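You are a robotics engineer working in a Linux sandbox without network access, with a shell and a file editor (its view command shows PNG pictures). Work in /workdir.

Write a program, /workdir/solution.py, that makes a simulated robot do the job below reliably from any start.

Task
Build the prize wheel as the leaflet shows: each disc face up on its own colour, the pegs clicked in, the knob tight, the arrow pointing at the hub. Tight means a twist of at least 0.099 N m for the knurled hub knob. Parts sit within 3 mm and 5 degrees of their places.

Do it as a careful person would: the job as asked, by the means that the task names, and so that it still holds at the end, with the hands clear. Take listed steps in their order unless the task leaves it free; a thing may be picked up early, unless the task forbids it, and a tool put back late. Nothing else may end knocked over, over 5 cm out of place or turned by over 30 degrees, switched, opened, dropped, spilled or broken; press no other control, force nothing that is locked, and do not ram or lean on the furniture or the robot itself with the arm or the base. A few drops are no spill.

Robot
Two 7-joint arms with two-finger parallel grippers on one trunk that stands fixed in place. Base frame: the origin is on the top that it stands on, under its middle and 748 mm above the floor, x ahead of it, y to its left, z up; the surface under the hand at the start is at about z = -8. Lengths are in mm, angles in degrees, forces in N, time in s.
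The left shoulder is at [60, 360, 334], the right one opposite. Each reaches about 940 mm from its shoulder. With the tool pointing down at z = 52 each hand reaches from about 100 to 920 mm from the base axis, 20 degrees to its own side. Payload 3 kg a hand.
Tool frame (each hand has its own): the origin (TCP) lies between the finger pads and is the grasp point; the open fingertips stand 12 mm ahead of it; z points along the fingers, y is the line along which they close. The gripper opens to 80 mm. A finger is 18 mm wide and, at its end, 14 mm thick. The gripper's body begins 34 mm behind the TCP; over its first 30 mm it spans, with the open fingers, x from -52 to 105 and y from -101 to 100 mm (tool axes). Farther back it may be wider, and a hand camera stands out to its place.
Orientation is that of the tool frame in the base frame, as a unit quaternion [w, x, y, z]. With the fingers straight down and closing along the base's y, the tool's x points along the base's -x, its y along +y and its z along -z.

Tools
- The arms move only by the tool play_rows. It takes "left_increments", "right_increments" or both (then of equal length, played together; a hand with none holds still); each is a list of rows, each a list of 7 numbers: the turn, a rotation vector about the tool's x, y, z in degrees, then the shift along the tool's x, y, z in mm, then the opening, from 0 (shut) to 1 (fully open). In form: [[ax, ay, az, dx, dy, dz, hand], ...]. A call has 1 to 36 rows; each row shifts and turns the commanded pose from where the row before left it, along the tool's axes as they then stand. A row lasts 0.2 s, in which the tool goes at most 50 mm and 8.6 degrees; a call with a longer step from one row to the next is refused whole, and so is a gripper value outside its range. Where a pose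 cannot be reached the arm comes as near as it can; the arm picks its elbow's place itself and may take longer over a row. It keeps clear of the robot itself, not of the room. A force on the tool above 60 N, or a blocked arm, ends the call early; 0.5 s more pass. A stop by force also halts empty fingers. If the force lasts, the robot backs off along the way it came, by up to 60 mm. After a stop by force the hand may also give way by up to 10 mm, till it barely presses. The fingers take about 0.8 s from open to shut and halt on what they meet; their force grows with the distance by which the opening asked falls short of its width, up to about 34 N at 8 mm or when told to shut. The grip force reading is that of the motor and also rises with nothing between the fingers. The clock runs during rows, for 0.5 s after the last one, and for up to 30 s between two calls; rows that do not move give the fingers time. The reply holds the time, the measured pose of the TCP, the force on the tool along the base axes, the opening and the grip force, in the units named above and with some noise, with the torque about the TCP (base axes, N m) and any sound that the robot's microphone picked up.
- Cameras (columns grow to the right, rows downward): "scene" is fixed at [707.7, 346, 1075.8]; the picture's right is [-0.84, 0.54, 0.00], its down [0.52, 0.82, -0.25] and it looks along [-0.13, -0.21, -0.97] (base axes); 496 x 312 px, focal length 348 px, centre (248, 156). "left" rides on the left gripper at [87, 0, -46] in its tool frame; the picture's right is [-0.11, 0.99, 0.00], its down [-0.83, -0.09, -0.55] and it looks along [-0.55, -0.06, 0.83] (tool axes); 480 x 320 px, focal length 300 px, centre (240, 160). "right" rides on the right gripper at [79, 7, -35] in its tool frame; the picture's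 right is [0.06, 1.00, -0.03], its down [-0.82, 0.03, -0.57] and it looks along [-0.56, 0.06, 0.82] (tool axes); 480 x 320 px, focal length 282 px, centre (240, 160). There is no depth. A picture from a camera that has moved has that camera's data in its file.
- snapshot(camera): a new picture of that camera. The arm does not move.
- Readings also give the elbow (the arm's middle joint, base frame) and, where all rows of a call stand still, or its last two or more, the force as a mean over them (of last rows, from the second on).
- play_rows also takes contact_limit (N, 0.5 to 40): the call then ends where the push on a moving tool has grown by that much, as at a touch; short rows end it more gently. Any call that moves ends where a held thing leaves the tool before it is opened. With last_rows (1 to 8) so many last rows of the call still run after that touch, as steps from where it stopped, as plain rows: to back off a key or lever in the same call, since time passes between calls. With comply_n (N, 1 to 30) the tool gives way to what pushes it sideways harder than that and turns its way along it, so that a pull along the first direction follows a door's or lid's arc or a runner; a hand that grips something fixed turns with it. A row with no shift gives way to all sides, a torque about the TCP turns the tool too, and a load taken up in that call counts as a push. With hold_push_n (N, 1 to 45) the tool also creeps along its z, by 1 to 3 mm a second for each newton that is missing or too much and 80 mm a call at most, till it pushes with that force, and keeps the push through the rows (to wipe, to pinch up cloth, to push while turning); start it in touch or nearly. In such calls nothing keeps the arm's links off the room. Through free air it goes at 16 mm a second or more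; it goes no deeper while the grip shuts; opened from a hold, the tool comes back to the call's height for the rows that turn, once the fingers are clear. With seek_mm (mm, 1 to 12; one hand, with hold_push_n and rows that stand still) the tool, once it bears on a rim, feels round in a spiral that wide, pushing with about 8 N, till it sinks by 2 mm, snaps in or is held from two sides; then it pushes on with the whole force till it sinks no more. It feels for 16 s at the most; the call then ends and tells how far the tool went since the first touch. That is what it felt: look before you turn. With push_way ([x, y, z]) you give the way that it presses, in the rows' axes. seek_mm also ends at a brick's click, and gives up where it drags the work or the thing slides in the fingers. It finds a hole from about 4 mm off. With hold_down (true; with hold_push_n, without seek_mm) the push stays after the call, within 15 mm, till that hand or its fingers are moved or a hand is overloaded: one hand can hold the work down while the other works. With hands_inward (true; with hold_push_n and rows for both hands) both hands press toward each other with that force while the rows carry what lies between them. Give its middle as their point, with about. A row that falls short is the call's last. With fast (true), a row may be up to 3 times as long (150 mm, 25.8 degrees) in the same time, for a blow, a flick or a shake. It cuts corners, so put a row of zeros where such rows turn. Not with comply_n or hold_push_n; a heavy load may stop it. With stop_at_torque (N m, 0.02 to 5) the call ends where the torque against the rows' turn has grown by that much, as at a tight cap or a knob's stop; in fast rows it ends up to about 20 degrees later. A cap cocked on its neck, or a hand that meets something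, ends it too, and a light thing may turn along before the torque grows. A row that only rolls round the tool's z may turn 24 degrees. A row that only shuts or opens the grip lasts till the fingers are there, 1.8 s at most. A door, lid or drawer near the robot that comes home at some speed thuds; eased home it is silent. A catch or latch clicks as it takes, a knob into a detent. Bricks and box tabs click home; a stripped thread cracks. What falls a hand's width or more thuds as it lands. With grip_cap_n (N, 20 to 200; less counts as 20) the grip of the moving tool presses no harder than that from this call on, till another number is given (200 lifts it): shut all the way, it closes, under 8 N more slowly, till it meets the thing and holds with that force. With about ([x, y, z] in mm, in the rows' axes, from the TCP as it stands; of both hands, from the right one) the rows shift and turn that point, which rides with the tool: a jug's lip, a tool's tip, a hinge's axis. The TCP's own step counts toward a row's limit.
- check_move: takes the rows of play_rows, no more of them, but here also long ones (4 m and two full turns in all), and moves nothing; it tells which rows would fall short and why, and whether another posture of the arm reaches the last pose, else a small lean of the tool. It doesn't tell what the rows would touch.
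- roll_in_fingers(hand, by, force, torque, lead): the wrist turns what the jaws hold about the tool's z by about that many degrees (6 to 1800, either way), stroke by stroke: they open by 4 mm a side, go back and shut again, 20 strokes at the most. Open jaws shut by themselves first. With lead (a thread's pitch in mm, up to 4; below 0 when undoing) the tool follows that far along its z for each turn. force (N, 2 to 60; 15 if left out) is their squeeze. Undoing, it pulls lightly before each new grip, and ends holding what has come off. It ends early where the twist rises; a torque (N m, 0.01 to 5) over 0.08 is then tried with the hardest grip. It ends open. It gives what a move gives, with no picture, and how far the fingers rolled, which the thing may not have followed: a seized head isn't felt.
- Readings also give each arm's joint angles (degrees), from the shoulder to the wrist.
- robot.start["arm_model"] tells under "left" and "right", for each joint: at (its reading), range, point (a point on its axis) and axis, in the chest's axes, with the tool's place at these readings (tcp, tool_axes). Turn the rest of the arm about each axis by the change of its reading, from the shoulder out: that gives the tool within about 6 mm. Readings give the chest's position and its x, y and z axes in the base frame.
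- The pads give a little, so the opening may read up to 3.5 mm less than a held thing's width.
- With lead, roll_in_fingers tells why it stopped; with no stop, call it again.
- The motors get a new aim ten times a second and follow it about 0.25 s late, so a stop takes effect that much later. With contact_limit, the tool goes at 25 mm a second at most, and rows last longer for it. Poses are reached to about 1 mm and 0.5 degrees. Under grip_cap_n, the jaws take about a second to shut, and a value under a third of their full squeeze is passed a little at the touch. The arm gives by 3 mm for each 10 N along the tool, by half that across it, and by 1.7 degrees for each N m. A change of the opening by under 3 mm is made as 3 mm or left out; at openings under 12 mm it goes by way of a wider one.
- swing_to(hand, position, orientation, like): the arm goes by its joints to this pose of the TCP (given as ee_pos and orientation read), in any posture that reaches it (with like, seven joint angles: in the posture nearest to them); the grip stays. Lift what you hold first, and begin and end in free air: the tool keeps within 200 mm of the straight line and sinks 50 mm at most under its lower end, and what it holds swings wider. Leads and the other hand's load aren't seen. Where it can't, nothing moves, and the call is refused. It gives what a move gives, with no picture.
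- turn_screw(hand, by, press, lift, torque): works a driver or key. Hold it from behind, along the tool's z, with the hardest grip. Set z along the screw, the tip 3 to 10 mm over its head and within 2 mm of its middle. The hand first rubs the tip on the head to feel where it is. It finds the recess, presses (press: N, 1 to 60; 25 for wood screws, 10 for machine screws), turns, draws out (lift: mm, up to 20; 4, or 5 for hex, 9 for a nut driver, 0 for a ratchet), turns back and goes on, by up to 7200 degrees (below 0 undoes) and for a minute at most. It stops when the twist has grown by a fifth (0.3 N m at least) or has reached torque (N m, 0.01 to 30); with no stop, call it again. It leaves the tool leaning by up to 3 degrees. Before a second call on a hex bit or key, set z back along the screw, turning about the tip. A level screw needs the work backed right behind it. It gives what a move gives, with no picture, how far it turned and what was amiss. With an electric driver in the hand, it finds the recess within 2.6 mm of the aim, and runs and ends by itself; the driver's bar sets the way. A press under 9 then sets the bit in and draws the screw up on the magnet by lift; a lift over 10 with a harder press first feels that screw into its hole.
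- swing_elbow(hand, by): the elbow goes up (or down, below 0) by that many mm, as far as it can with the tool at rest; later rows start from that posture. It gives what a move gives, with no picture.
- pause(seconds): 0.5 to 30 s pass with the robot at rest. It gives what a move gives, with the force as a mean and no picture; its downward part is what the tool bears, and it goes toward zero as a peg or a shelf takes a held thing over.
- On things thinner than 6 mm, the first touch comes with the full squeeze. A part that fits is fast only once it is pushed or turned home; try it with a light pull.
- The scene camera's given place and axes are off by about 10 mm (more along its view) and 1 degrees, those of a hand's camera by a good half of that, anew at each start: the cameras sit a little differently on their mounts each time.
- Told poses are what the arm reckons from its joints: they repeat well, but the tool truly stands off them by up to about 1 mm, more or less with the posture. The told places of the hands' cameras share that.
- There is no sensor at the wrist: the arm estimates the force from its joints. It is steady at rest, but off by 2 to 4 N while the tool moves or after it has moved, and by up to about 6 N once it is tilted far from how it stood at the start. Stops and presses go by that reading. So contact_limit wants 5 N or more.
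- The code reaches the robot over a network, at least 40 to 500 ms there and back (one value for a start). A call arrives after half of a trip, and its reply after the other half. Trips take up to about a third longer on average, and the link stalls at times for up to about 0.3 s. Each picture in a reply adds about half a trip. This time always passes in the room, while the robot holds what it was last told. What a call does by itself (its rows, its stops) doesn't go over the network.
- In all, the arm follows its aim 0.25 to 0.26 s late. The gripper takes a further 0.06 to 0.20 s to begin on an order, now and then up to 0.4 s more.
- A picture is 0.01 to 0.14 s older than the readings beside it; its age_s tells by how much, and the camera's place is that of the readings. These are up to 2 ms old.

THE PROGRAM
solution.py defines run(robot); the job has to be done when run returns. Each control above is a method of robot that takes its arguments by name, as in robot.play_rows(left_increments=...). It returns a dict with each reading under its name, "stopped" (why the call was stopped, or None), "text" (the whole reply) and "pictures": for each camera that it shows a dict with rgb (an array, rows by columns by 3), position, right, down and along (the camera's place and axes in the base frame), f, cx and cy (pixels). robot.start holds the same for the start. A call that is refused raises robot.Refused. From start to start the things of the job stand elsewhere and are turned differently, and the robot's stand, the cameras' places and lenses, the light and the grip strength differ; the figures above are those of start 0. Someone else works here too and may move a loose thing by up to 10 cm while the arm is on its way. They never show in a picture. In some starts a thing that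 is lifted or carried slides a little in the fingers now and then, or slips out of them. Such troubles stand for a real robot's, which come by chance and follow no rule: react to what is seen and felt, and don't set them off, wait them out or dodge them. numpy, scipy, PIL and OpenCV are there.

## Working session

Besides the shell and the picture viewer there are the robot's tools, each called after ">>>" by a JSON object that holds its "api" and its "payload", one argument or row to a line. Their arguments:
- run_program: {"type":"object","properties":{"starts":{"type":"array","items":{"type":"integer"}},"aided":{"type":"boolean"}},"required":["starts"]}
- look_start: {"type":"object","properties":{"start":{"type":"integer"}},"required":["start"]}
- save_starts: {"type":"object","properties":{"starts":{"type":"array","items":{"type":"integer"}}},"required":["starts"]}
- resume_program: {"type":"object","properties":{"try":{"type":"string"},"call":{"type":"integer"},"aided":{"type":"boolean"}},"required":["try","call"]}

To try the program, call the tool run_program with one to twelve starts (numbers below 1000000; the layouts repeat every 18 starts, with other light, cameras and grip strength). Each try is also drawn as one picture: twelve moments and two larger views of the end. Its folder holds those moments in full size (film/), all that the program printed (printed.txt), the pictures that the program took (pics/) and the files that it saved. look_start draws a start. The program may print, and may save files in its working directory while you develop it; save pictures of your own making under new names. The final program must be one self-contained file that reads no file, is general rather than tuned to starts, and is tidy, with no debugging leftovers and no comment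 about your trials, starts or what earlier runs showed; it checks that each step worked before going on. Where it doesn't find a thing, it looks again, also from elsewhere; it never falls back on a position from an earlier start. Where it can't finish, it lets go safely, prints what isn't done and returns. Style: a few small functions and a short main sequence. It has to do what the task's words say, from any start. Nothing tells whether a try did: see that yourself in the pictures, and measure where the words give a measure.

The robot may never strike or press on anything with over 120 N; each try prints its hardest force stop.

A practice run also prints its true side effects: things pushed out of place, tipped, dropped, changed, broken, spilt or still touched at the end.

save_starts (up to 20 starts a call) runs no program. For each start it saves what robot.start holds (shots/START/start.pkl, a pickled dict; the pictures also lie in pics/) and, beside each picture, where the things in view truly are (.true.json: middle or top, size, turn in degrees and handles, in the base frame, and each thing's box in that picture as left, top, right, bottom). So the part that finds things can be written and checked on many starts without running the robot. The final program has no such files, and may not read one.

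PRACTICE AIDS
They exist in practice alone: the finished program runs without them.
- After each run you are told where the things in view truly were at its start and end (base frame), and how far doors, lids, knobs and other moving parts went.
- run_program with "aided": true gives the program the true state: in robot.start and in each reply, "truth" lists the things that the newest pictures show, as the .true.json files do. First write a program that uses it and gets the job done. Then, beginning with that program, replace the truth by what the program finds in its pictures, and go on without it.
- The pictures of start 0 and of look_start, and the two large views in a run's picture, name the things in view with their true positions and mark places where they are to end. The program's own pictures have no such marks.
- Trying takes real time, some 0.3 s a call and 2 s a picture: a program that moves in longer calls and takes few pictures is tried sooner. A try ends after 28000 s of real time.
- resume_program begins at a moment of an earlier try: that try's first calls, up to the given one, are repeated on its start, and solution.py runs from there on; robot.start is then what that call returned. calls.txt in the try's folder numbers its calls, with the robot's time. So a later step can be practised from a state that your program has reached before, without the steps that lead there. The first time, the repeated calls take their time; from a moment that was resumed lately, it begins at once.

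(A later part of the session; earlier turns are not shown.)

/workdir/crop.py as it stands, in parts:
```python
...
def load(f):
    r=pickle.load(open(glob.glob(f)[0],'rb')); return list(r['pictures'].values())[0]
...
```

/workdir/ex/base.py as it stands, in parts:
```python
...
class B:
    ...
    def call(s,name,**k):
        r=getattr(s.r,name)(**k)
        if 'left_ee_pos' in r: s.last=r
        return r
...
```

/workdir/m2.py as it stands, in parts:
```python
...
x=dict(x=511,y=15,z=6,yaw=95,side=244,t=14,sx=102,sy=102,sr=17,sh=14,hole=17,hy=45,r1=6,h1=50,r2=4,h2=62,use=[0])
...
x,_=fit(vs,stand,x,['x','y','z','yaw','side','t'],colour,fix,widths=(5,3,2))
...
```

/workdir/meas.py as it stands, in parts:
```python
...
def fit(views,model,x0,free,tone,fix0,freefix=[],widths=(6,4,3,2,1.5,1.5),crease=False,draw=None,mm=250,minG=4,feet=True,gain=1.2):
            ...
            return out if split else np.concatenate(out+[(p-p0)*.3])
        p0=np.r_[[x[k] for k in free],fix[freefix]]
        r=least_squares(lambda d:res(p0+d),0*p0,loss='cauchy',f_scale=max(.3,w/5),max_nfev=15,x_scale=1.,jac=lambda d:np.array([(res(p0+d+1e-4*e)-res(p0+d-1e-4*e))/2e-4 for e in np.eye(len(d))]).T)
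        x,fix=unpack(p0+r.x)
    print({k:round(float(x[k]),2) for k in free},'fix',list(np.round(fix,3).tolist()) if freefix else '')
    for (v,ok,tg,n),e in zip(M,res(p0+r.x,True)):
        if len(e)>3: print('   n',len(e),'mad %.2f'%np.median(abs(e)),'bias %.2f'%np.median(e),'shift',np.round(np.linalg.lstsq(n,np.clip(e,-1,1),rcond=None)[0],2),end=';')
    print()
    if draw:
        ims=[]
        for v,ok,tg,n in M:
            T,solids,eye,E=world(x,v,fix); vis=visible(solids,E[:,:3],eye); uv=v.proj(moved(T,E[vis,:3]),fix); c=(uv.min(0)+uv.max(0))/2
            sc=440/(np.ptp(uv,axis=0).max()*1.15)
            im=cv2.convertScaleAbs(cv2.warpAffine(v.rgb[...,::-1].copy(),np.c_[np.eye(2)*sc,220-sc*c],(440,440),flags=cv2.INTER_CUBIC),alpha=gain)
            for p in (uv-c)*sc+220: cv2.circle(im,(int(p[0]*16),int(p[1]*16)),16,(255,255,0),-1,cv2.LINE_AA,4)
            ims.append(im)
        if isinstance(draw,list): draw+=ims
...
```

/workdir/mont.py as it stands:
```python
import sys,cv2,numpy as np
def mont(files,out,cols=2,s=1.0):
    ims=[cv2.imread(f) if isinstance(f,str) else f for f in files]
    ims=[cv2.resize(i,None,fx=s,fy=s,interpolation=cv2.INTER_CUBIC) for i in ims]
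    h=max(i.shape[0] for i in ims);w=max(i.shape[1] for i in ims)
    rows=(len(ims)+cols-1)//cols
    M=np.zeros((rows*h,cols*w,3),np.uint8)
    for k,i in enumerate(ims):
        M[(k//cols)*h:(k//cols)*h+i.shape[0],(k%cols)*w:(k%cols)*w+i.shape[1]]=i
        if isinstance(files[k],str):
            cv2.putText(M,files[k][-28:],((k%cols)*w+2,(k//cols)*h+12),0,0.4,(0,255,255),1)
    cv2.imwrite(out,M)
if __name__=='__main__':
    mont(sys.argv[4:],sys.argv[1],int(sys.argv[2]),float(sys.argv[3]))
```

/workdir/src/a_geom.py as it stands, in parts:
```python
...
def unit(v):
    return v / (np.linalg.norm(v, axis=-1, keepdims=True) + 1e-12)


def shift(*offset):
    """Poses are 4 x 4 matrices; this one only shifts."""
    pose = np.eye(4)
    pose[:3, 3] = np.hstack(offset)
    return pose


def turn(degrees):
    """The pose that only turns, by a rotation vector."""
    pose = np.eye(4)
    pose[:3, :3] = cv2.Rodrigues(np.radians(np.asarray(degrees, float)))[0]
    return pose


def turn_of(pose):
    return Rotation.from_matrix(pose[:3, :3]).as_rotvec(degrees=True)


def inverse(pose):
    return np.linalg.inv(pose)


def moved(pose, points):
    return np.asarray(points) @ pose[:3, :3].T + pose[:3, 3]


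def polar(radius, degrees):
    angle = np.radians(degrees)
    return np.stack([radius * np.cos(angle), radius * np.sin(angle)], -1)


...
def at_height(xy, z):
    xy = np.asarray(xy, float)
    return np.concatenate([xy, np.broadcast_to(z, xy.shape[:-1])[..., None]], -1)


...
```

View /workdir/v/a.png

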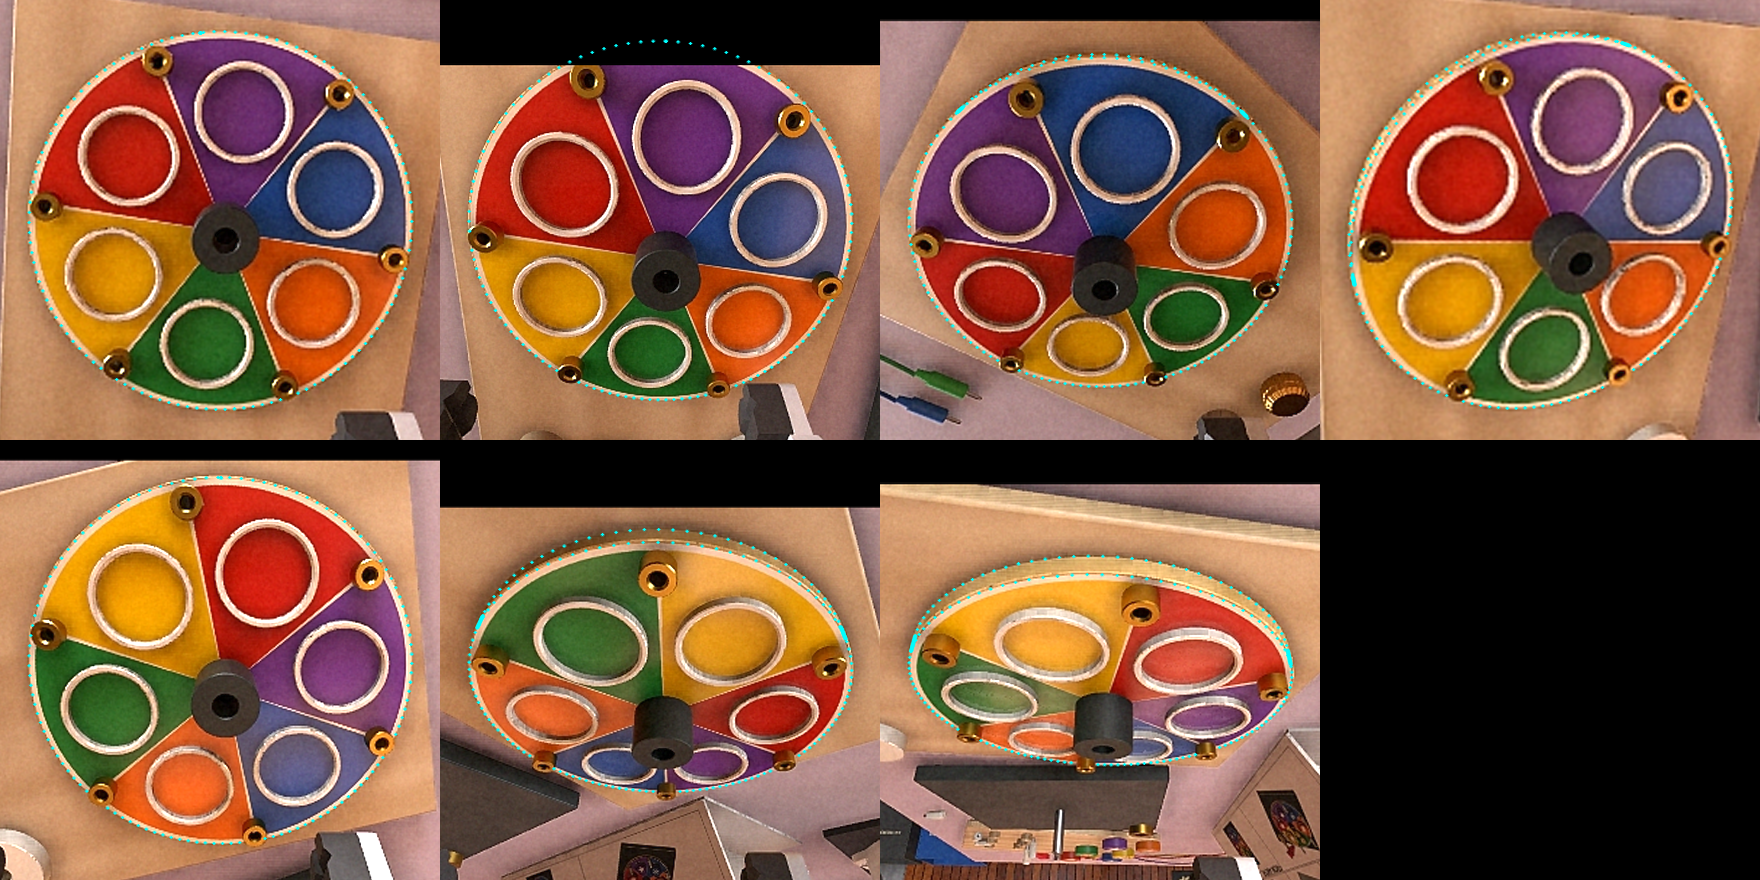

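```bash
cd /workdir; sed -i 's/    if draw:/    if draw is not None:/' meas.py; python3 m2.py | grep -v '^   n' | cut -c1-300
cat > src/b_kin.py <<'E'


class Joints:
    """One arm's kinematics, from the model that the robot gives."""

    def __init__(self, model, chest):
        self.zero = np.array(model["at"])
        self.low, self.high = np.array(model["range"]).T
        self.points = moved(chest, model["point"])
        self.axes = unit(np.array(model["axis"]) @ chest[:3, :3].T)
        self.tool = chest @ shift(model["tcp"])
        self.tool[:3, :3] = chest[:3, :3] @ Rotation.from_matrix(np.transpose(model["tool_axes"])).as_matrix()

    def forward(self, angles):
        """The tool's pose, and each joint's place and axis."""
        pose, points, axes = np.eye(4), [], []
        for point, axis, angle in zip(self.points, self.axes, angles - self.zero):
            points.append(moved(pose, point))
            axes.append(pose[:3, :3] @ axis)
            step = turn(axis * angle)
            step[:3, 3] = point - step[:3, :3] @ point
            pose = pose @ step
        return pose @ self.tool, np.array(points), np.array(axes)

    def solve(self, goal, angles, margin=6):
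        """Joint angles near the given ones that reach the goal with the elbow up, or None."""
        angles = np.array(angles, float)
        for step in range(40):
            pose, points, axes = self.forward(angles)
            error = np.r_[(goal - pose)[:3, 3] / 5, turn_of(goal @ inverse(pose))]
            if step > 3 and np.linalg.norm(error) < .1:
                return angles
            jacobian = np.c_[np.radians(np.cross(axes, pose[:3, 3] - points)) / 5, axes].T
            pull = np.clip(angles, self.low + 2 * margin, self.high - 2 * margin) - angles
            pull[2] -= .3 * angles[2] * (step < 12)
            change = pull + np.linalg.solve(jacobian.T @ jacobian + 1e-3 * np.eye(7), jacobian.T @ (error - jacobian @ pull))
            angles = np.clip(angles + change / max(1, abs(change).max() / 25), self.low + margin, self.high - margin)
        return None
E
cat > k1.py <<'E'
exec(open('src/a_geom.py').read()+open('src/b_kin.py').read())
import pickle
d=pickle.load(open('shots/0/start.pkl','rb'))
K={h:Joints(d['arm_model'][h],shift(d['chest position'])) for h in('left','right')}
DOWN=turn(Y*180)
def T(p,z,x):
    z=unit(np.array(z,float)); x=np.array(x,float); x=unit(x-z*(x@z)); P=shift(p); P[:3,:3]=np.c_[x,np.cross(z,x),z]; return P
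def sol(h,P):
    out=[]
    for q7 in(-150,-45,60):
        q=K[h].solve(P,[20,10,0,120,0,50,q7])
        if q is not None and not any(abs(q[6]-o[6])<30 for o in out): out.append(q.round())
    return [o.tolist() for o in out]
if __name__=='__main__':
    print(K['right'].forward(np.array([19.2, 15.5, -16.1, 129.8, 22.6, 52.5, -153.5]))[0][:3,3],'537,-301,131')
    print('look',sol('right',T([520,0,170],[0,.83,.4],[0,0,1])),sol('right',T([520,50,250],[-.55,.83,0],[-1,0,0])),sol('right',T([520,50,250],[.55,.83,0],[-1,0,0])))
    for P in([520,280,90],[480,200,120],[600,250,90],[450,330,80]):
      for az in(90,60,45):
        u=at_height(polar(1,az),0); side=np.cross(Z,u)
        for tl in (30,45,60):
            zl=-u*np.sin(np.radians(tl))-Z*np.cos(np.radians(tl)); xl=u*np.cos(np.radians(tl))-Z*np.sin(np.radians(tl))
            print(P,az,tl,'L',sol('left',T(P,zl,xl)),'R',sol('right',T(P,xl,side)),sol('right',T(P,xl,-side)))
E
python3 k1.py | sed 's/\.0//g' | head -20
cat > ex/e4.py <<'E'
def run(robot):
    b=B(robot)
    def show(tag,r): print(tag,r['time'],r['right_ee_pos'],r['right_orientation'],r['right_ft_force'],r['right_gripper_width'],r['stopped'])
    show('s',robot.start)
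    Z=[0,0,0,0,0,0,1]
    show('mv 100,0,100',b.call('play_rows',right_increments=[[0,0,0,25,0,25,1]]*4))
    show('pause',b.call('pause',seconds=.5)); show('pause',b.call('pause',seconds=.5))
    show('zero',b.call('play_rows',right_increments=[Z]))
    for i in range(3): show('y+.3',b.call('play_rows',right_increments=[[0,0,0,0,.3,0,1]]))
    for i in range(3): show('y-1',b.call('play_rows',right_increments=[[0,0,0,0,-1,0,1]]))
    show('mv 0,-100,0 +2zero',b.call('play_rows',right_increments=[[0,0,0,0,-50,0,1]]*2+[Z]*2))
    show('pause',b.call('pause',seconds=.5))
    show('mv eased 0,100,0',b.call('play_rows',right_increments=[[0,0,0,0,d,0,1] for d in(10,30,35,17,6,2)]))
    show('pause',b.call('pause',seconds=.5))
    for i in range(3): show('z+20',b.call('play_rows',right_increments=[[0,0,0,0,0,5,1]]*4,contact_limit=6))
    for i in range(2): show('x+.5',b.call('play_rows',right_increments=[[0,0,0,.5,0,0,1]]))
    show('z-60',b.call('play_rows',right_increments=[[0,0,0,0,0,-20,1]]*3))
    print(robot.check_move(right_increments=[[0,0,170,0,0,0,1],[0,0,0,-900,0,0,1]]))
E
cat ex/base.py ex/e4.py > solution.py
```

```text
{'x': 511.06, 'y': 15.11, 'z': 10.92, 'yaw': 95.55, 'side': 242.61, 't': 14.69} fix 
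{'sx': 98.99, 'sy': 99.82, 'sr': 17.23, 'sh': 11.92, 'hole': 16.44, 'hy': 45.24} fix 
{'r1': 5.9, 'h1': 48.65, 'r2': 2.79, 'h2': 65.32} fix 
{'sr': 17.19} fix 
{'r1': 5.95} fix 
{'x': 641.22, 'y': -191.78, 'z': 16.14, 'r': 27.35, 't': 11.14, 'ri': 7.16} fix 
{'x': 631.64, 'y': -354.38, 'yaw': -149.35, 'a': 16.39, 'b': 10.32, 'h1': 60.25, 'h2': 73.45, 'r': 13.09, 'h': 11.0, 'ri': 13.16} fix 
[ 641.76224949 -295.38515332   14.        ]
{'x': 643.13, 'y': -296.01, 'r': 15.95, 'r2': 12.8, 'h1': 13.91, 'h2': 17.0} fix 
[ 537.2865394  -301.8668722   130.87888259] 537,-301,131
look [[7, 44, 10, 121, 108, 105, 14]] [[20, 35, 1, 104, 80, 98, -49]] [[25, 13, 12, 137, 157, 61, -81]]
[520, 280, 90] 90 30 L [[5, 16, -1, 140, 57, 37, -136]] R [[44, 53, 10, 83, 99, 29, -41]] [[12, 72, 57, 88, 44, 1, -202], [4, 85, 60, 89, -39, 0, -135]]
[520, 280, 90] 90 45 L [[0, 19, -2, 137, 67, 51, -148]] R [[50, 52, 5, 83, 73, 23, -12]] [[34, 55, 26, 86, 49, 13, -182], [16, 66, 45, 89, -13, 7, -139]]
[520, 280, 90] 90 60 L [[-5, 25, -3, 133, 71, 66, -156]] R [[56, 53, -4, 81, 45, 28, 18]] [[42, 53, 14, 83, 21, 23, -149]]
[520, 280, 90] 60 30 L [[5, 19, -3, 132, 37, 50, -147]] R [[16, 69, 46, 77, -158, 12, -159], [58, 54, -3, 77, 158, 12, -68]] []
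[520, 280, 90] 60 45 L [[1, 25, -4, 125, 43, 66, -153]] R [[59, 64, -22, 61, -109, -23, -153], [48, 56, 17, 84, 64, -9, 15], [46, 54, 13, 93, 12, -12, 66]] [[45, 55, 16, 91, 29, -12, -131], [47, 55, 3, 91, -34, -12, -66], [43, 67, 28, 54, 137, -21, 109]]
[520, 280, 90] 60 60 L [[-3, 33, -4, 117, 47, 81, -157]] R [[61, 52, -7, 87, 28, 12, 63]] [[54, 51, 1, 88, 10, 10, -105]]
[520, 280, 90] 45 30 L [[6, 21, -3, 128, 28, 55, -153]] R [[56, 54, -3, 78, -150, 12, -112], [95, 73, -49, 75, 157, 8, -14]] [[54, 53, -1, 78, -150, 13, 65]]
[520, 280, 90] 45 45 L [[3, 28, -4, 119, 33, 72, -158]] R [[52, 54, -6, 81, -85, -0, -179], [74, 58, -15, 82, 73, -5, 41], [68, 55, -14, 93, 11, -11, 97]] [[68, 55, -11, 92, 27, -11, -99], [67, 56, -21, 91, -34, -10, -38], [49, 54, -0, 81, -89, 2, 2]]
[520, 280, 90] 45 60 L [[-0, 37, -4, 109, 36, 88, -160]] R [[71, 54, -18, 87, 24, 12, 86]] [[62, 52, -9, 88, 3, 11, -79], [38, 54, 18, 84, -51, 18, -45]]
[480, 200, 120] 90 30 L [[15, 8, 2, 146, 62, 33, -129]] R [[39, 37, 11, 106, 108, 33, -52]] [[107, 72, -69, 113, 142, 78, -202], [-8, 72, 59, 114, -26, -10, -143]]
[480, 200, 120] 90 45 L [[9, 10, 1, 145, 75, 46, -145]] R [[45, 36, 9, 105, 85, 22, -27]] [[28, 40, 29, 106, 72, 13, -203], [4, 53, 50, 114, 2, -1, -151]]
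[480, 200, 120] 90 60 L [[3, 15, -0, 143, 81, 61, -155]] R [[53, 36, 1, 105, 52, 22, 7]] [[37, 37, 18, 108, 33, 16, -161]]
[480, 200, 120] 60 30 L [[13, 12, 0, 139, 41, 47, -140]] R [[-9, 71, 64, 106, -158, 25, -175], [73, 38, -21, 106, 158, 25, -60]] []
[480, 200, 120] 60 45 L [[8, 17, -1, 134, 48, 61, -149]] R [[28, 44, 21, 94, -139, -2, -153], [60, 39, -2, 97, 128, 3, -38], [30, 43, 29, 116, 23, -22, 49]] [[26, 46, 36, 114, 35, -23, -145], [51, 40, -4, 115, -29, -22, -70], [46, 41, 12, 91, 151, -4, 110]]
[480, 200, 120] 60 60 L [[4, 24, -1, 128, 53, 76, -154]] R [[58, 36, -1, 111, 34, 4, 53]] [[50, 36, 5, 113, 16, 2, -113]]
[480, 200, 120] 45 30 L [[13, 14, -0, 135, 32, 53, -146]] R [[43, 37, 10, 105, -158, 23, -113], [116, 72, -64, 105, 158, 23, -4]] [[43, 37, 10, 105, -158, 23, 67]]
[480, 200, 120] 45 45 L [[9, 20, -1, 128, 38, 68, -153]] R [[50, 39, -2, 97, -128, 2, -138], [44, 43, 21, 109, 51, -27, 42], [65, 40, -9, 117, 14, -21, 90]] [[57, 41, 3, 114, 32, -22, -111], [80, 45, -34, 115, -29, -22, -40], [47, 39, 1, 98, -126, 3, 38]]
[480, 200, 120] 45 60 L [[6, 28, -2, 120, 42, 83, -156]] R [[72, 38, -16, 112, 28, 3, 79]] [[64, 36, -11, 113, 5, 2, -83], [36, 38, 14, 108, -58, 10, -35]]
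```

>>> {"api": "run_program", "payload": {
  "starts": [0]
}}

```text
start 0: the program ran to its end; ended at 26 s after 21 calls; force stops 0; side effects: none; picture: runs/007_start0/film.png
truly, at the start (base frame, mm): prize wheel stand middle [511.0, 15.0, 30.0], turned 95.0 degrees; nylon bearing middle [642.0, -191.0, 11.0], turned 160.0 degrees; six-colour prize wheel middle [468.0, -267.0, 23.0], turned -127.0 degrees; red prize disc middle [514.0, 431.0, 12.0], turned 16.0 degrees; green prize disc middle [480.0, 348.0, 12.0], turned 98.0 degrees; orange prize disc middle [368.0, 284.0, 12.0], turned 136.0 degrees; blue prize disc middle [426.0, 438.0, 12.0], turned 64.0 degrees; purple prize disc middle [430.0, 264.0, 12.0], turned -127.0 degrees; pointer post middle [631.0, -354.0, 42.0], turned -149.0 degrees; arrow pointer middle [589.0, 513.0, -2.0], turned 98.0 degrees; rim peg middle [586.0, 158.0, -2.0], turned -55.0 degrees; rim peg middle [571.0, 255.0, 22.0], turned 24.0 degrees; rim peg middle [592.0, 339.0, 22.0], turned 128.0 degrees; rim peg middle [695.0, 117.0, -2.0], turned -157.0 degrees; rim peg middle [657.0, 218.0, 10.0], turned 156.0 degrees; rim peg middle [656.0, 270.0, 10.0], turned 85.0 degrees
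truly, at the end (base frame, mm): prize wheel stand middle [511.0, 15.0, 30.0], turned 95.0 degrees; nylon bearing middle [642.0, -191.0, 11.0], turned 160.0 degrees; six-colour prize wheel middle [468.0, -267.0, 23.0], turned -127.0 degrees; red prize disc middle [514.0, 431.0, 12.0], turned 16.0 degrees; green prize disc middle [480.0, 348.0, 12.0], turned 98.0 degrees; orange prize disc middle [368.0, 284.0, 12.0], turned 136.0 degrees; blue prize disc middle [426.0, 438.0, 12.0], turned 64.0 degrees; purple prize disc middle [430.0, 264.0, 12.0], turned -127.0 degrees; pointer post middle [631.0, -354.0, 42.0], turned -149.0 degrees; arrow pointer middle [589.0, 513.0, -2.0], turned 98.0 degrees; rim peg middle [586.0, 158.0, -2.0], turned -55.0 degrees; rim peg middle [571.0, 255.0, 22.0], turned 24.0 degrees; rim peg middle [592.0, 339.0, 22.0], turned 128.0 degrees; rim peg middle [695.0, 117.0, -2.0], turned -157.0 degrees; rim peg middle [657.0, 218.0, 10.0], turned 156.0 degrees; rim peg middle [656.0, 270.0, 10.0], turned 85.0 degrees
s 0.0 [594.5, 0.3, 285.5] [0.0, 0.0, 1.0, 0.0] [0.0, 0.0, 0.0] 79.9 None
mv 100,0,100 1.5 [494.2, 0.0, 185.6] [0.001, 0.0, 1.0, 0.0] [2.3, 0.9, 0.4] 79.9 None
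pause 2.8 [494.7, -0.1, 185.8] [0.0, 0.0, 1.0, 0.0] [2.3, 0.7, 0.1] 79.9 None
pause 4.1 [494.7, -0.1, 185.8] [0.0, 0.0, 1.0, 0.0] [2.2, 0.7, 0.1] 79.9 None
zero 5.1 [494.7, -0.1, 185.8] [0.0, 0.0, 1.0, 0.0] [2.2, 0.8, 0.0] 79.9 None
y+.3 6.1 [494.7, -0.1, 185.8] [0.0, 0.0, 1.0, 0.0] [2.2, 0.8, 0.2] 79.9 None
y+.3 7.1 [494.4, 1.3, 185.4] [0.0, 0.0, 1.0, 0.0] [2.9, 0.3, 0.0] 79.9 None
y+.3 8.1 [494.4, 1.2, 185.5] [0.0, 0.0, 1.0, 0.0] [2.9, 0.3, 0.0] 79.9 None
y-1 9.1 [494.7, 0.1, 185.4] [0.0, 0.0, 1.0, 0.0] [3.0, 0.9, 0.0] 79.9 None
y-1 10.2 [494.1, -0.8, 185.4] [0.0, 0.0, 1.0, 0.0] [2.6, 1.1, -0.2] 79.9 None
y-1 11.2 [495.3, -1.5, 185.4] [0.0, 0.0, 1.0, 0.0] [1.8, 1.3, -0.3] 79.9 None
mv 0,-100,0 +2zero 12.8 [494.3, -101.9, 185.6] [0.0, 0.0, 1.0, 0.0] [1.9, 1.4, -0.1] 79.9 None
pause 14.2 [494.4, -102.0, 185.6] [0.0, 0.0, 1.0, 0.0] [1.9, 1.4, -0.2] 79.9 None
mv eased 0,100,0 16.2 [495.0, -1.9, 185.5] [0.0, 0.0, 1.0, 0.0] [2.7, -1.6, -0.2] 79.9 None
pause 17.5 [495.0, -2.0, 185.7] [0.0, 0.0, 1.0, 0.0] [2.7, -1.6, -0.1] 79.9 None
z+20 19.1 [494.4, -1.3, 165.3] [0.0, 0.001, 1.0, 0.0] [1.0, -0.9, 1.9] 79.9 None
z+20 20.7 [494.6, -0.9, 145.5] [0.0, 0.0, 1.0, 0.0] [0.1, 0.0, 3.0] 79.9 None
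z+20 22.3 [494.4, -1.8, 126.1] [0.0, 0.0, 1.0, 0.0] [-0.3, 0.1, 2.3] 79.9 None
x+.5 23.3 [494.4, -1.9, 126.3] [0.0, 0.0, 1.0, 0.0] [-0.3, 0.0, 2.3] 79.9 None
x+.5 24.3 [493.3, -1.4, 126.3] [0.0, 0.0, 1.0, 0.0] [0.1, 0.2, 1.7] 79.9 None
z-60 25.7 [493.2, -1.8, 186.2] [0.0, 0.0, 1.0, 0.0] [1.4, 0.9, 0.8] 79.9 None
{'stopped': None, 'text': "right hand would fall short: row 1, 2 (row 1: the arm would meet the robot's body; short by 0.0 mm and 48.0 degrees; another posture of the arm reaches the last pose)", 'right hand would fall short': "row 1, 2 (row 1: the arm would meet the robot's body; short by 0.0 mm and 48.0 degrees; another posture of the arm reaches the last pose)", 'pictures': {}}
```

View /workdir/v/a.png

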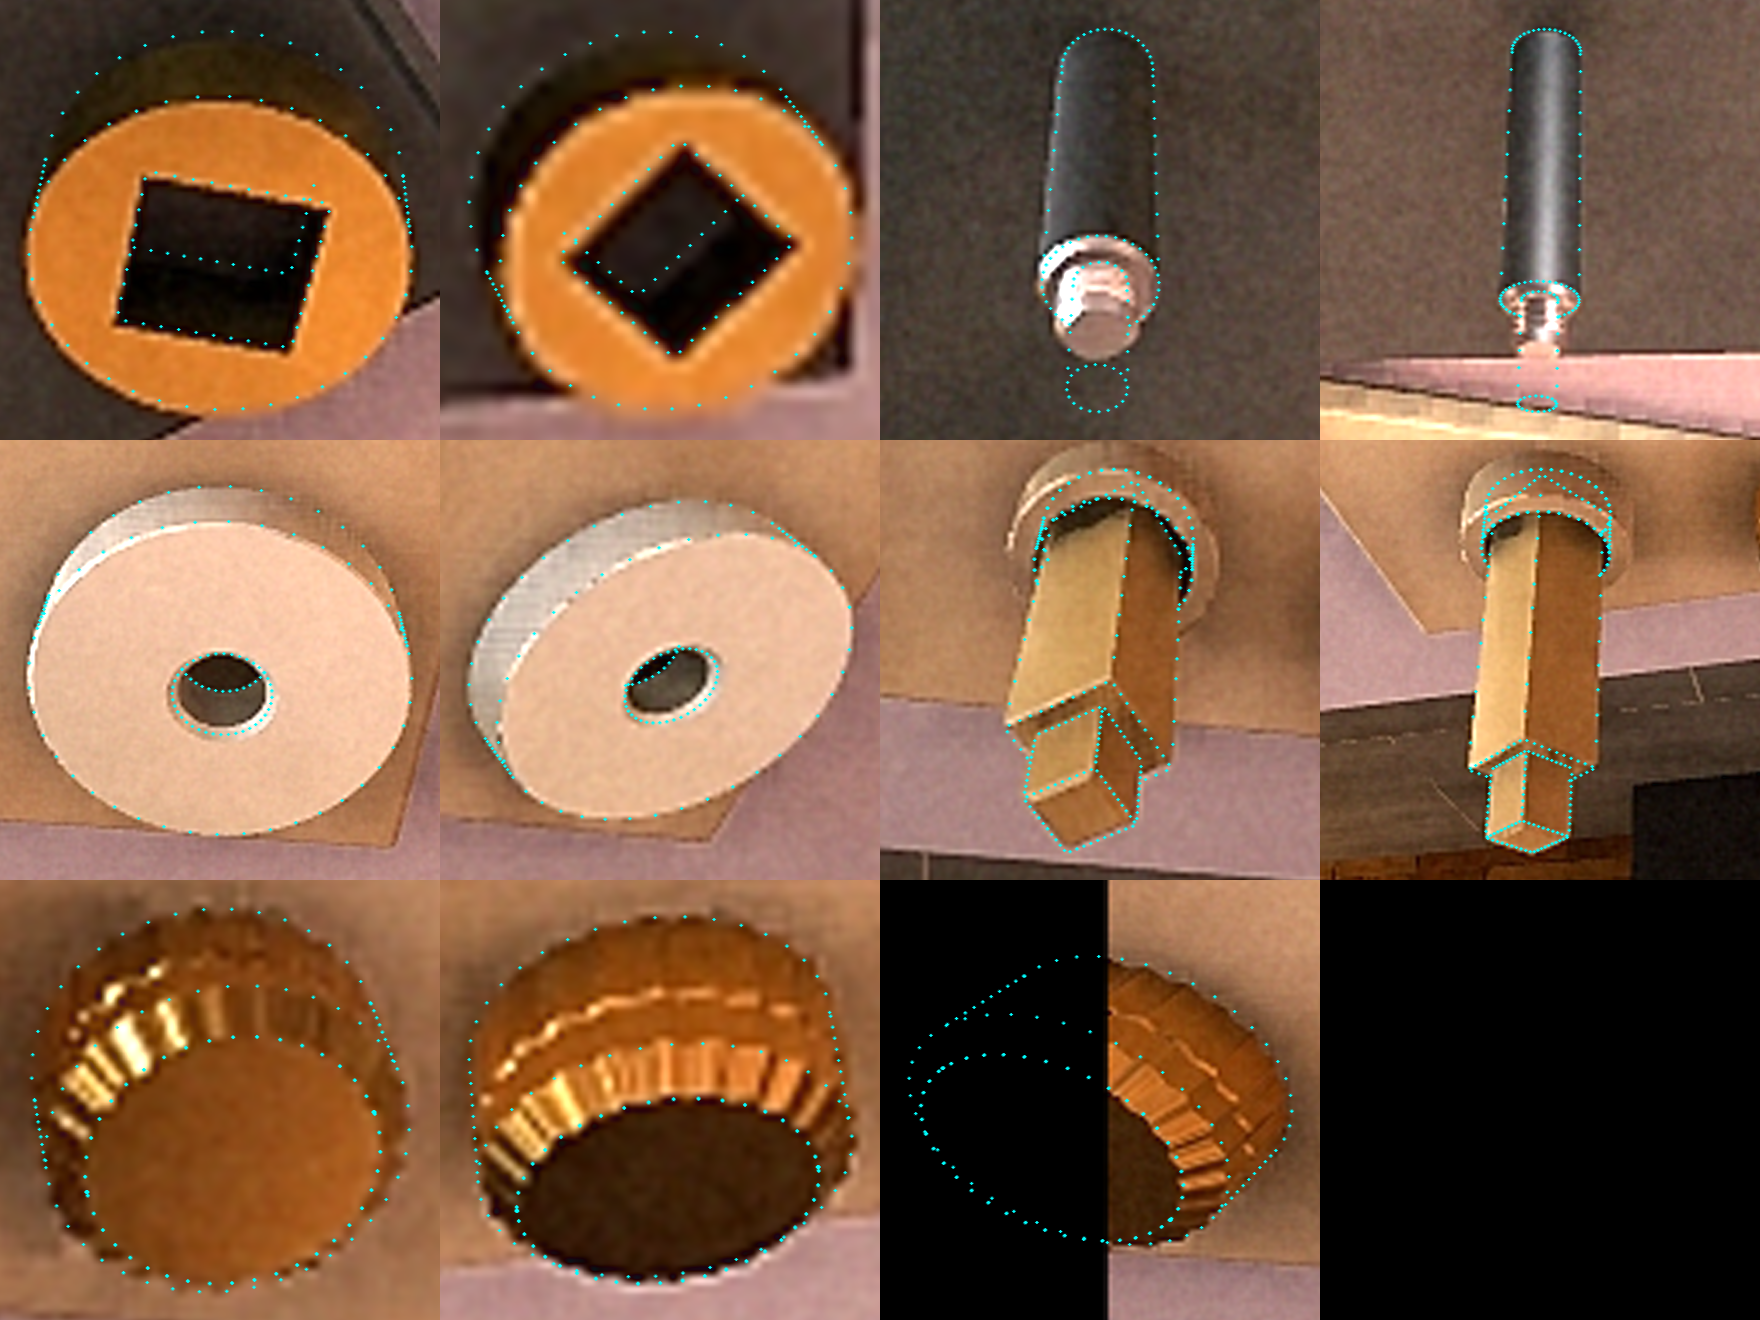

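```bash
cd /workdir; cat > ex/hand0.py <<'E'

import pickle
DOWN = turn(Y*180)
def down(p,yaw=0): return shift(p)@turn(Z*yaw)@DOWN
def frame(p,z,x):
    z=unit(np.array(z,float)); x=np.array(x,float); x=unit(x-z*(x@z)); P=shift(p); P[:3,:3]=np.c_[x,np.cross(z,x),z]; return P
N=[0]
class Hand:
    def __init__(s,robot,side):
        s.robot,s.side=robot,side
        s.read(robot.start); s.aim=s.pose; s.opening=s.width
    def read(s,r):
        s.r=r; s.pose=shift(r[s.side+'_ee_pos']); s.pose[:3,:3]=Rotation.from_quat(r[s.side+'_orientation'],scalar_first=True).as_matrix()
        s.angles=np.array(r[s.side+'_joint angles']); s.width=r[s.side+'_gripper_width']
    def call(s,name,tag='',**k):
        r=getattr(s.robot,name)(**k); s.read(r)
        extra={k:v for k,v in r.items() if not k.startswith(('left_','right_','chest','text','time','truth','pictures','left joints','right joints')) and v}
        if tag or extra: print(tag,name,r['time'],r[s.side+'_ee_pos'],'F',r[s.side+'_ft_force'],'M',r[s.side+'_torque'],'w',s.width,r[s.side+'_gripper_force'],extra or '')
        if name not in('play_rows','pause') or r['stopped'] or 'hold_push_n' in k or 'comply_n' in k or np.linalg.norm((s.aim-s.pose)[:3,3])>3: s.aim=s.pose
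        return r
    def play(s,rows,tag='',**k):
        return s.call('play_rows',tag,**{s.side+'_increments':[[float(x) for x in r]+[s.opening/80] for r in rows]},**k)
    def move(s,*goals,step=40,tag='',**k):
        rows=[]; P=s.aim
        for G in goals:
            rv=turn_of(inverse(P)@G); d=(G-P)[:3,3]; n=max(1,int(np.ceil(max(np.linalg.norm(d)/step,np.linalg.norm(rv)/8))))
            for i in range(n):
                Q=shift(d/n)@P@turn(rv/n); rows.append((np.r_[rv/n,P[:3,:3].T@d/n],Q)); P=Q
        for i in range(0,len(rows),36):
            s.aim=rows[i:i+36][-1][1]
            r=s.play([x[0] for x in rows[i:i+36]],tag,**k)
            if r['stopped']: break
        return r
    def fine(s,G):
        s.move(G)
        for i in range(4):
            e=(G-s.pose)[:3,3]
            if np.linalg.norm(e[:2])<.35: break
            s.move(shift(e*.7)@s.aim)
        print('fine',i,np.round((G-s.pose)[:3,3],1))
    def grip(s,w,tag='',**k):
        s.opening=w; return s.play([np.zeros(6)],tag,**k)
    def push(s,n,tag,rows=5,**k): return s.play([np.zeros(6)]*rows,tag,hold_push_n=n,**k)
    def swing(s,G,like):
        return s.call('swing_to','swing',hand=s.side,position=G[:3,3].tolist(),orientation=Rotation.from_matrix(G[:3,:3]).as_quat(scalar_first=True).tolist(),like=like)
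    def snap(s,tag='',cam=None):
        cam=cam or s.side
        s.call('pause',seconds=.5)
        r=s.robot.snapshot(camera=cam); r=dict(s.r,**r)
        cv2.imwrite(f'my_{N[0]:03d}_{cam}_{tag}.png',r['pictures'][cam]['rgb'][...,::-1]); pickle.dump(r,open(f'my_{N[0]:03d}_{cam}_{tag}.pkl','wb')); N[0]+=1
def up(P,d): return shift(Z*d)@P
E
cat > ex/e5.py <<'E'
def run(robot):
    R=Hand(robot,'right'); L=Hand(robot,'left')
    S=[511.1,15.1]
    def pick(H,G,w,tag):
        H.opening=w; H.move(up(H.aim,max(0,140-H.aim[2,3])),up(G,140-G[2,3]),up(G,15)); H.move(G,contact_limit=8); H.grip(0,tag+' grip'); H.move(up(G,125-G[2,3])); H.snap(tag+'held')
    pick(R,down([641.5,-191.3,18]),75,'bearing')
    R.move(down(S+[125])); R.fine(down(S+[88])); R.snap('over')
    r=R.move(down(S+[22]),contact_limit=6,tag='desc')
    if R.pose[2,3]>30: R.push(10,'seek',seek_mm=4); R.move(shift(0,0,22-R.aim[2,3])@R.aim,contact_limit=6,tag='desc')
    R.grip(70); R.move(up(R.aim,100)); R.snap('done')
    pick(R,down([468.3,-267.2,32]),55,'wheel')
    R.move(down(S+[125])); R.fine(down(S+[101])); R.snap('over')
    r=R.move(down(S+[47]),contact_limit=6,tag='desc')
    if R.pose[2,3]>56: R.push(10,'seek',seek_mm=4); R.move(shift(0,0,47-R.aim[2,3])@R.aim,contact_limit=6,tag='desc')
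    R.grip(50); R.move(up(R.aim,100)); R.snap('done')
    pick(R,down([643.1,-296,18]),55,'knob')
    R.move(down(S+[125])); R.fine(down(S+[87])); R.snap('over')
    r=R.move(down(S+[70]),contact_limit=6,tag='desc',step=2)
    R.snap('on')
    R.call('roll_in_fingers','roll',hand='right',by=1800,lead=1.25,torque=.16)
    R.snap('rolled')
    R.call('roll_in_fingers','roll',hand='right',by=1800,lead=1.25,torque=.16)
    R.grip(50); R.move(up(R.aim,80)); R.snap('done')
    R.move(down([450,-300,250]))
    L.move(down([520,250,220]))
    for p,yaw,lean in(([500,30,200],0,20),([511,30,160],-60,0),([511,30,260],-90,25),([511,60,160],-120,-20),([540,30,180],-170,0)):
        L.move(shift(p)@turn(Z*yaw)@turn(Y*lean)@DOWN); L.snap('cal')
    L.move(down([520,250,220],-90))
    L.snap('',cam='scene')
E
cat src/a_geom.py src/b_kin.py ex/hand0.py ex/e5.py > solution.py
```

```text
(no output)
```

>>> {"api": "run_program", "payload": {
  "starts": [0],
  "aided": true
}}

```text
start 0: the program ran to its end; ended at 240 s after 80 calls; force stops 0; side effects: none; picture: runs/008_start0/film.png
truly, at the start (base frame, mm): prize wheel stand middle [511.0, 15.0, 30.0], turned 95.0 degrees; nylon bearing middle [642.0, -191.0, 11.0], turned 160.0 degrees; six-colour prize wheel middle [468.0, -267.0, 23.0], turned -127.0 degrees; red prize disc middle [514.0, 431.0, 12.0], turned 16.0 degrees; green prize disc middle [480.0, 348.0, 12.0], turned 98.0 degrees; orange prize disc middle [368.0, 284.0, 12.0], turned 136.0 degrees; blue prize disc middle [426.0, 438.0, 12.0], turned 64.0 degrees; purple prize disc middle [430.0, 264.0, 12.0], turned -127.0 degrees; pointer post middle [631.0, -354.0, 42.0], turned -149.0 degrees; arrow pointer middle [589.0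, 513.0, -2.0], turned 98.0 degrees; rim peg middle [586.0, 158.0, -2.0], turned -55.0 degrees; rim peg middle [571.0, 255.0, 22.0], turned 24.0 degrees; rim peg middle [592.0, 339.0, 22.0], turned 128.0 degrees; rim peg middle [695.0, 117.0, -2.0], turned -157.0 degrees; rim peg middle [657.0, 218.0, 10.0], turned 156.0 degrees; rim peg middle [656.0, 270.0, 10.0], turned 85.0 degrees
truly, at the end (base frame, mm): prize wheel stand middle [509.0, 14.0, 30.0], turned 95.0 degrees; six-colour prize wheel middle [509.0, 14.0, 42.0], turned -127.0 degrees; red prize disc middle [514.0, 431.0, 12.0], turned 16.0 degrees; yellow prize disc middle [407.0, 376.0, 12.0], turned 110.0 degrees; green prize disc middle [480.0, 348.0, 12.0], turned 98.0 degrees; orange prize disc middle [368.0, 284.0, 12.0], turned 136.0 degrees; blue prize disc middle [426.0, 438.0, 12.0], turned 64.0 degrees; purple prize disc middle [430.0, 264.0, 12.0], turned -127.0 degrees; pointer post middle [619.0, -361.0, 42.0], turned -142.0 degrees; arrow pointer middle [589.0, 513.0, -2.0], turned 98.0 degrees; rim peg middle [584.0, 161.0, -2.0], turned -56.0 degrees; rim peg middle [695.0, 117.0, -2.0], turned -157.0 degrees; rim peg middle [657.0, 218.0, 10.0], turned 156.0 degrees; rim peg middle [656.0, 270.0, 10.0], turned 85.0 degrees; knurled hub knob middle [509.0, 14.0, 70.0], turned -41.0 degrees; wheel parts board middle [540.0, 325.0, 3.0], turned 74.0 degrees
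he force on the tool changed by as much as was asked; the commanded pose now lies on the row's line, as far along as the tool got", 'stopped in row 1 (right hand)': "the force on the tool changed by as much as was asked; the commanded pose now lies on the row's line, as far along as the tool got"}
seek play_rows 52.9 [510.2, 13.2, 51.0] F [1.3, 0.8, -3.2] M [0.13, 0.23, 0.17] w 34.3 34.0 {'stopped': 'stopped in row 5 (right hand): it sank and bears again, or is held from two sides; the commanded pose is now the measured one', 'the right tool went since the first touch': [-0.9, -1.6, -36.9], 'stopped in row 5 (right hand)': 'it sank and bears again, or is held from two sides; the commanded pose is now the measured one'}
desc play_rows 54.1 [510.2, 13.2, 51.0] F [1.1, 0.6, -3.5] M [0.1, 0.09, 0.12] w 34.3 34.3 {'stopped': "stopped in row 1 (right hand): the force on the tool changed by as much as was asked; the commanded pose now lies on the row's line, as far along as the tool got", 'stopped in row 1 (right hand)': "the force on the tool changed by as much as was asked; the commanded pose now lies on the row's line, as far along as the tool got"}
 play_rows 63.5 [643.1, -296.6, 28.4] F [4.2, 1.5, 0.9] M [-0.09, 0.32, 0.04] w 55.4 0.0 {'stopped': "stopped in row 1 (right hand): the force on the tool changed by as much as was asked; the commanded pose now lies on the row's line, as far along as the tool got", 'stopped in row 1 (right hand)': "the force on the tool changed by as much as was asked; the commanded pose now lies on the row's line, as far along as the tool got"}
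knob grip play_rows 64.9 [642.8, -296.3, 28.3] F [3.0, 2.2, 0.8] M [-0.06, 0.27, 0.12] w 31.1 33.9 
fine 3 [-0.2  0.4 -2.9]
desc play_rows 79.1 [511.9, 14.1, 87.7] F [-0.6, 0.4, 3.4] M [-0.09, 0.17, 0.2] w 31.3 33.7 {'stopped': "stopped in row 4 (right hand): the force on the tool changed by as much as was asked; the commanded pose now lies on the row's line, as far along as the tool got", 'stopped in row 4 (right hand)': "the force on the tool changed by as much as was asked; the commanded pose now lies on the row's line, as far along as the tool got"}
roll roll_in_fingers 145.4 [509.3, 14.7, 84.4] F [1.4, 1.4, -0.9] M [-0.27, 0.09, 0.25] w 48.3 0.1 {'fingers rolled': 990.0, 'strokes': 7}
roll roll_in_fingers 206.4 [509.5, 13.8, 82.2] F [4.3, -0.7, -0.2] M [0.0, 0.42, 0.16] w 48.3 0.1 {'stopped': 'the twist at the wrist rose to the torque asked for', 'fingers rolled': 679.0, 'strokes': 6}
```

```bash
cd /workdir; D=$(ls -d runs/* | tail -1); head -c 2500 $D/printed.txt; tail -3 $D/calls.txt; python3 mont.py v/a.png 4 .85 $D/my_*.png
```

```text
bearing grip play_rows 6.3 [641.1, -191.6, 18.3] F [1.8, 1.3, 1.0] M [-0.07, 0.27, 0.08] w 53.2 33.7 
fine 1 [-0.2  0.1  0.4]
desc play_rows 17.3 [510.5, 15.2, 72.1] F [1.9, -0.1, 1.5] M [-0.12, 0.21, 0.0] w 53.2 33.9 {'stopped': "stopped in row 1 (right hand): the force on the tool changed by as much as was asked; the commanded pose now lies on the row's line, as far along as the tool got", 'stopped in row 1 (right hand)': "the force on the tool changed by as much as was asked; the commanded pose now lies on the row's line, as far along as the tool got"}
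seek play_rows 25.6 [508.7, 11.7, 33.9] F [1.4, 1.9, -0.2] M [-0.1, 0.11, 0.09] w 53.2 33.4 {'stopped': 'stopped in row 5 (right hand): it sank and bears again, or is held from two sides; the commanded pose is now the measured one', 'the right tool went since the first touch': [-2.0, -3.1, 0.0], 'stopped in row 5 (right hand)': 'it sank and bears again, or is held from two sides; the commanded pose is now the measured one'}
desc play_rows 26.8 [508.8, 11.8, 33.9] F [2.4, 1.9, 0.9] M [-0.3, 0.16, 0.04] w 53.2 33.9 {'stopped': "stopped in row 1 (right hand): the force on the tool changed by as much as was asked; the commanded pose now lies on the row's line, as far along as the tool got", 'stopped in row 1 (right hand)': "the force on the tool changed by as much as was asked; the commanded pose now lies on the row's line, as far along as the tool got"}
wheel grip play_rows 37.8 [468.2, -266.8, 31.8] F [0.8, -3.3, 2.3] M [-0.48, 0.45, -0.01] w 34.3 34.1 
fine 0 [ 0.2 -0.2 -0.3]
desc play_rows 47.6 [511.3, 14.7, 92.7] F [1.5, 0.3, -5.9] M [0.08, 0.09, -0.02] w 34.3 33.6 {'stopped': "stopped in row 1 (right hand): the force on the tool changed by as much as was asked; the commanded pose now lies on the row's line, as far along as the tool got", 'stopped in row 1 (right hand)': "the force on the tool changed by as much as was asked; the commanded pose now lies on the row's line, as far along as the tool got"}
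seek play_rows 52.9 [510.2, 13.2, 51.0] F [1.3, 0.8, -3.2] M [0.13, 0.23, 0.17] w 34.3 34.0 {'stopped': 'stopped in row 5 (right hand): it sank and bears again, or is held from two sides; the commanded pose is now the measured one', 'the right tool went since the first touch': [-0.9, -1.6, -36.9], 'stopped in row 5 (right hand)': 'it sank and bears again, or is held from two sides; the commanded pose is now the measured one'}
desc play_rows 54.1 [510.2, 13.2, 51.0] F [1.1, 0.6, -3.5] M [0.1, 0.09, 0.12] w 78 238.1 s play_rows
79 239.4 s pause
80 239.8 s snapshot
```

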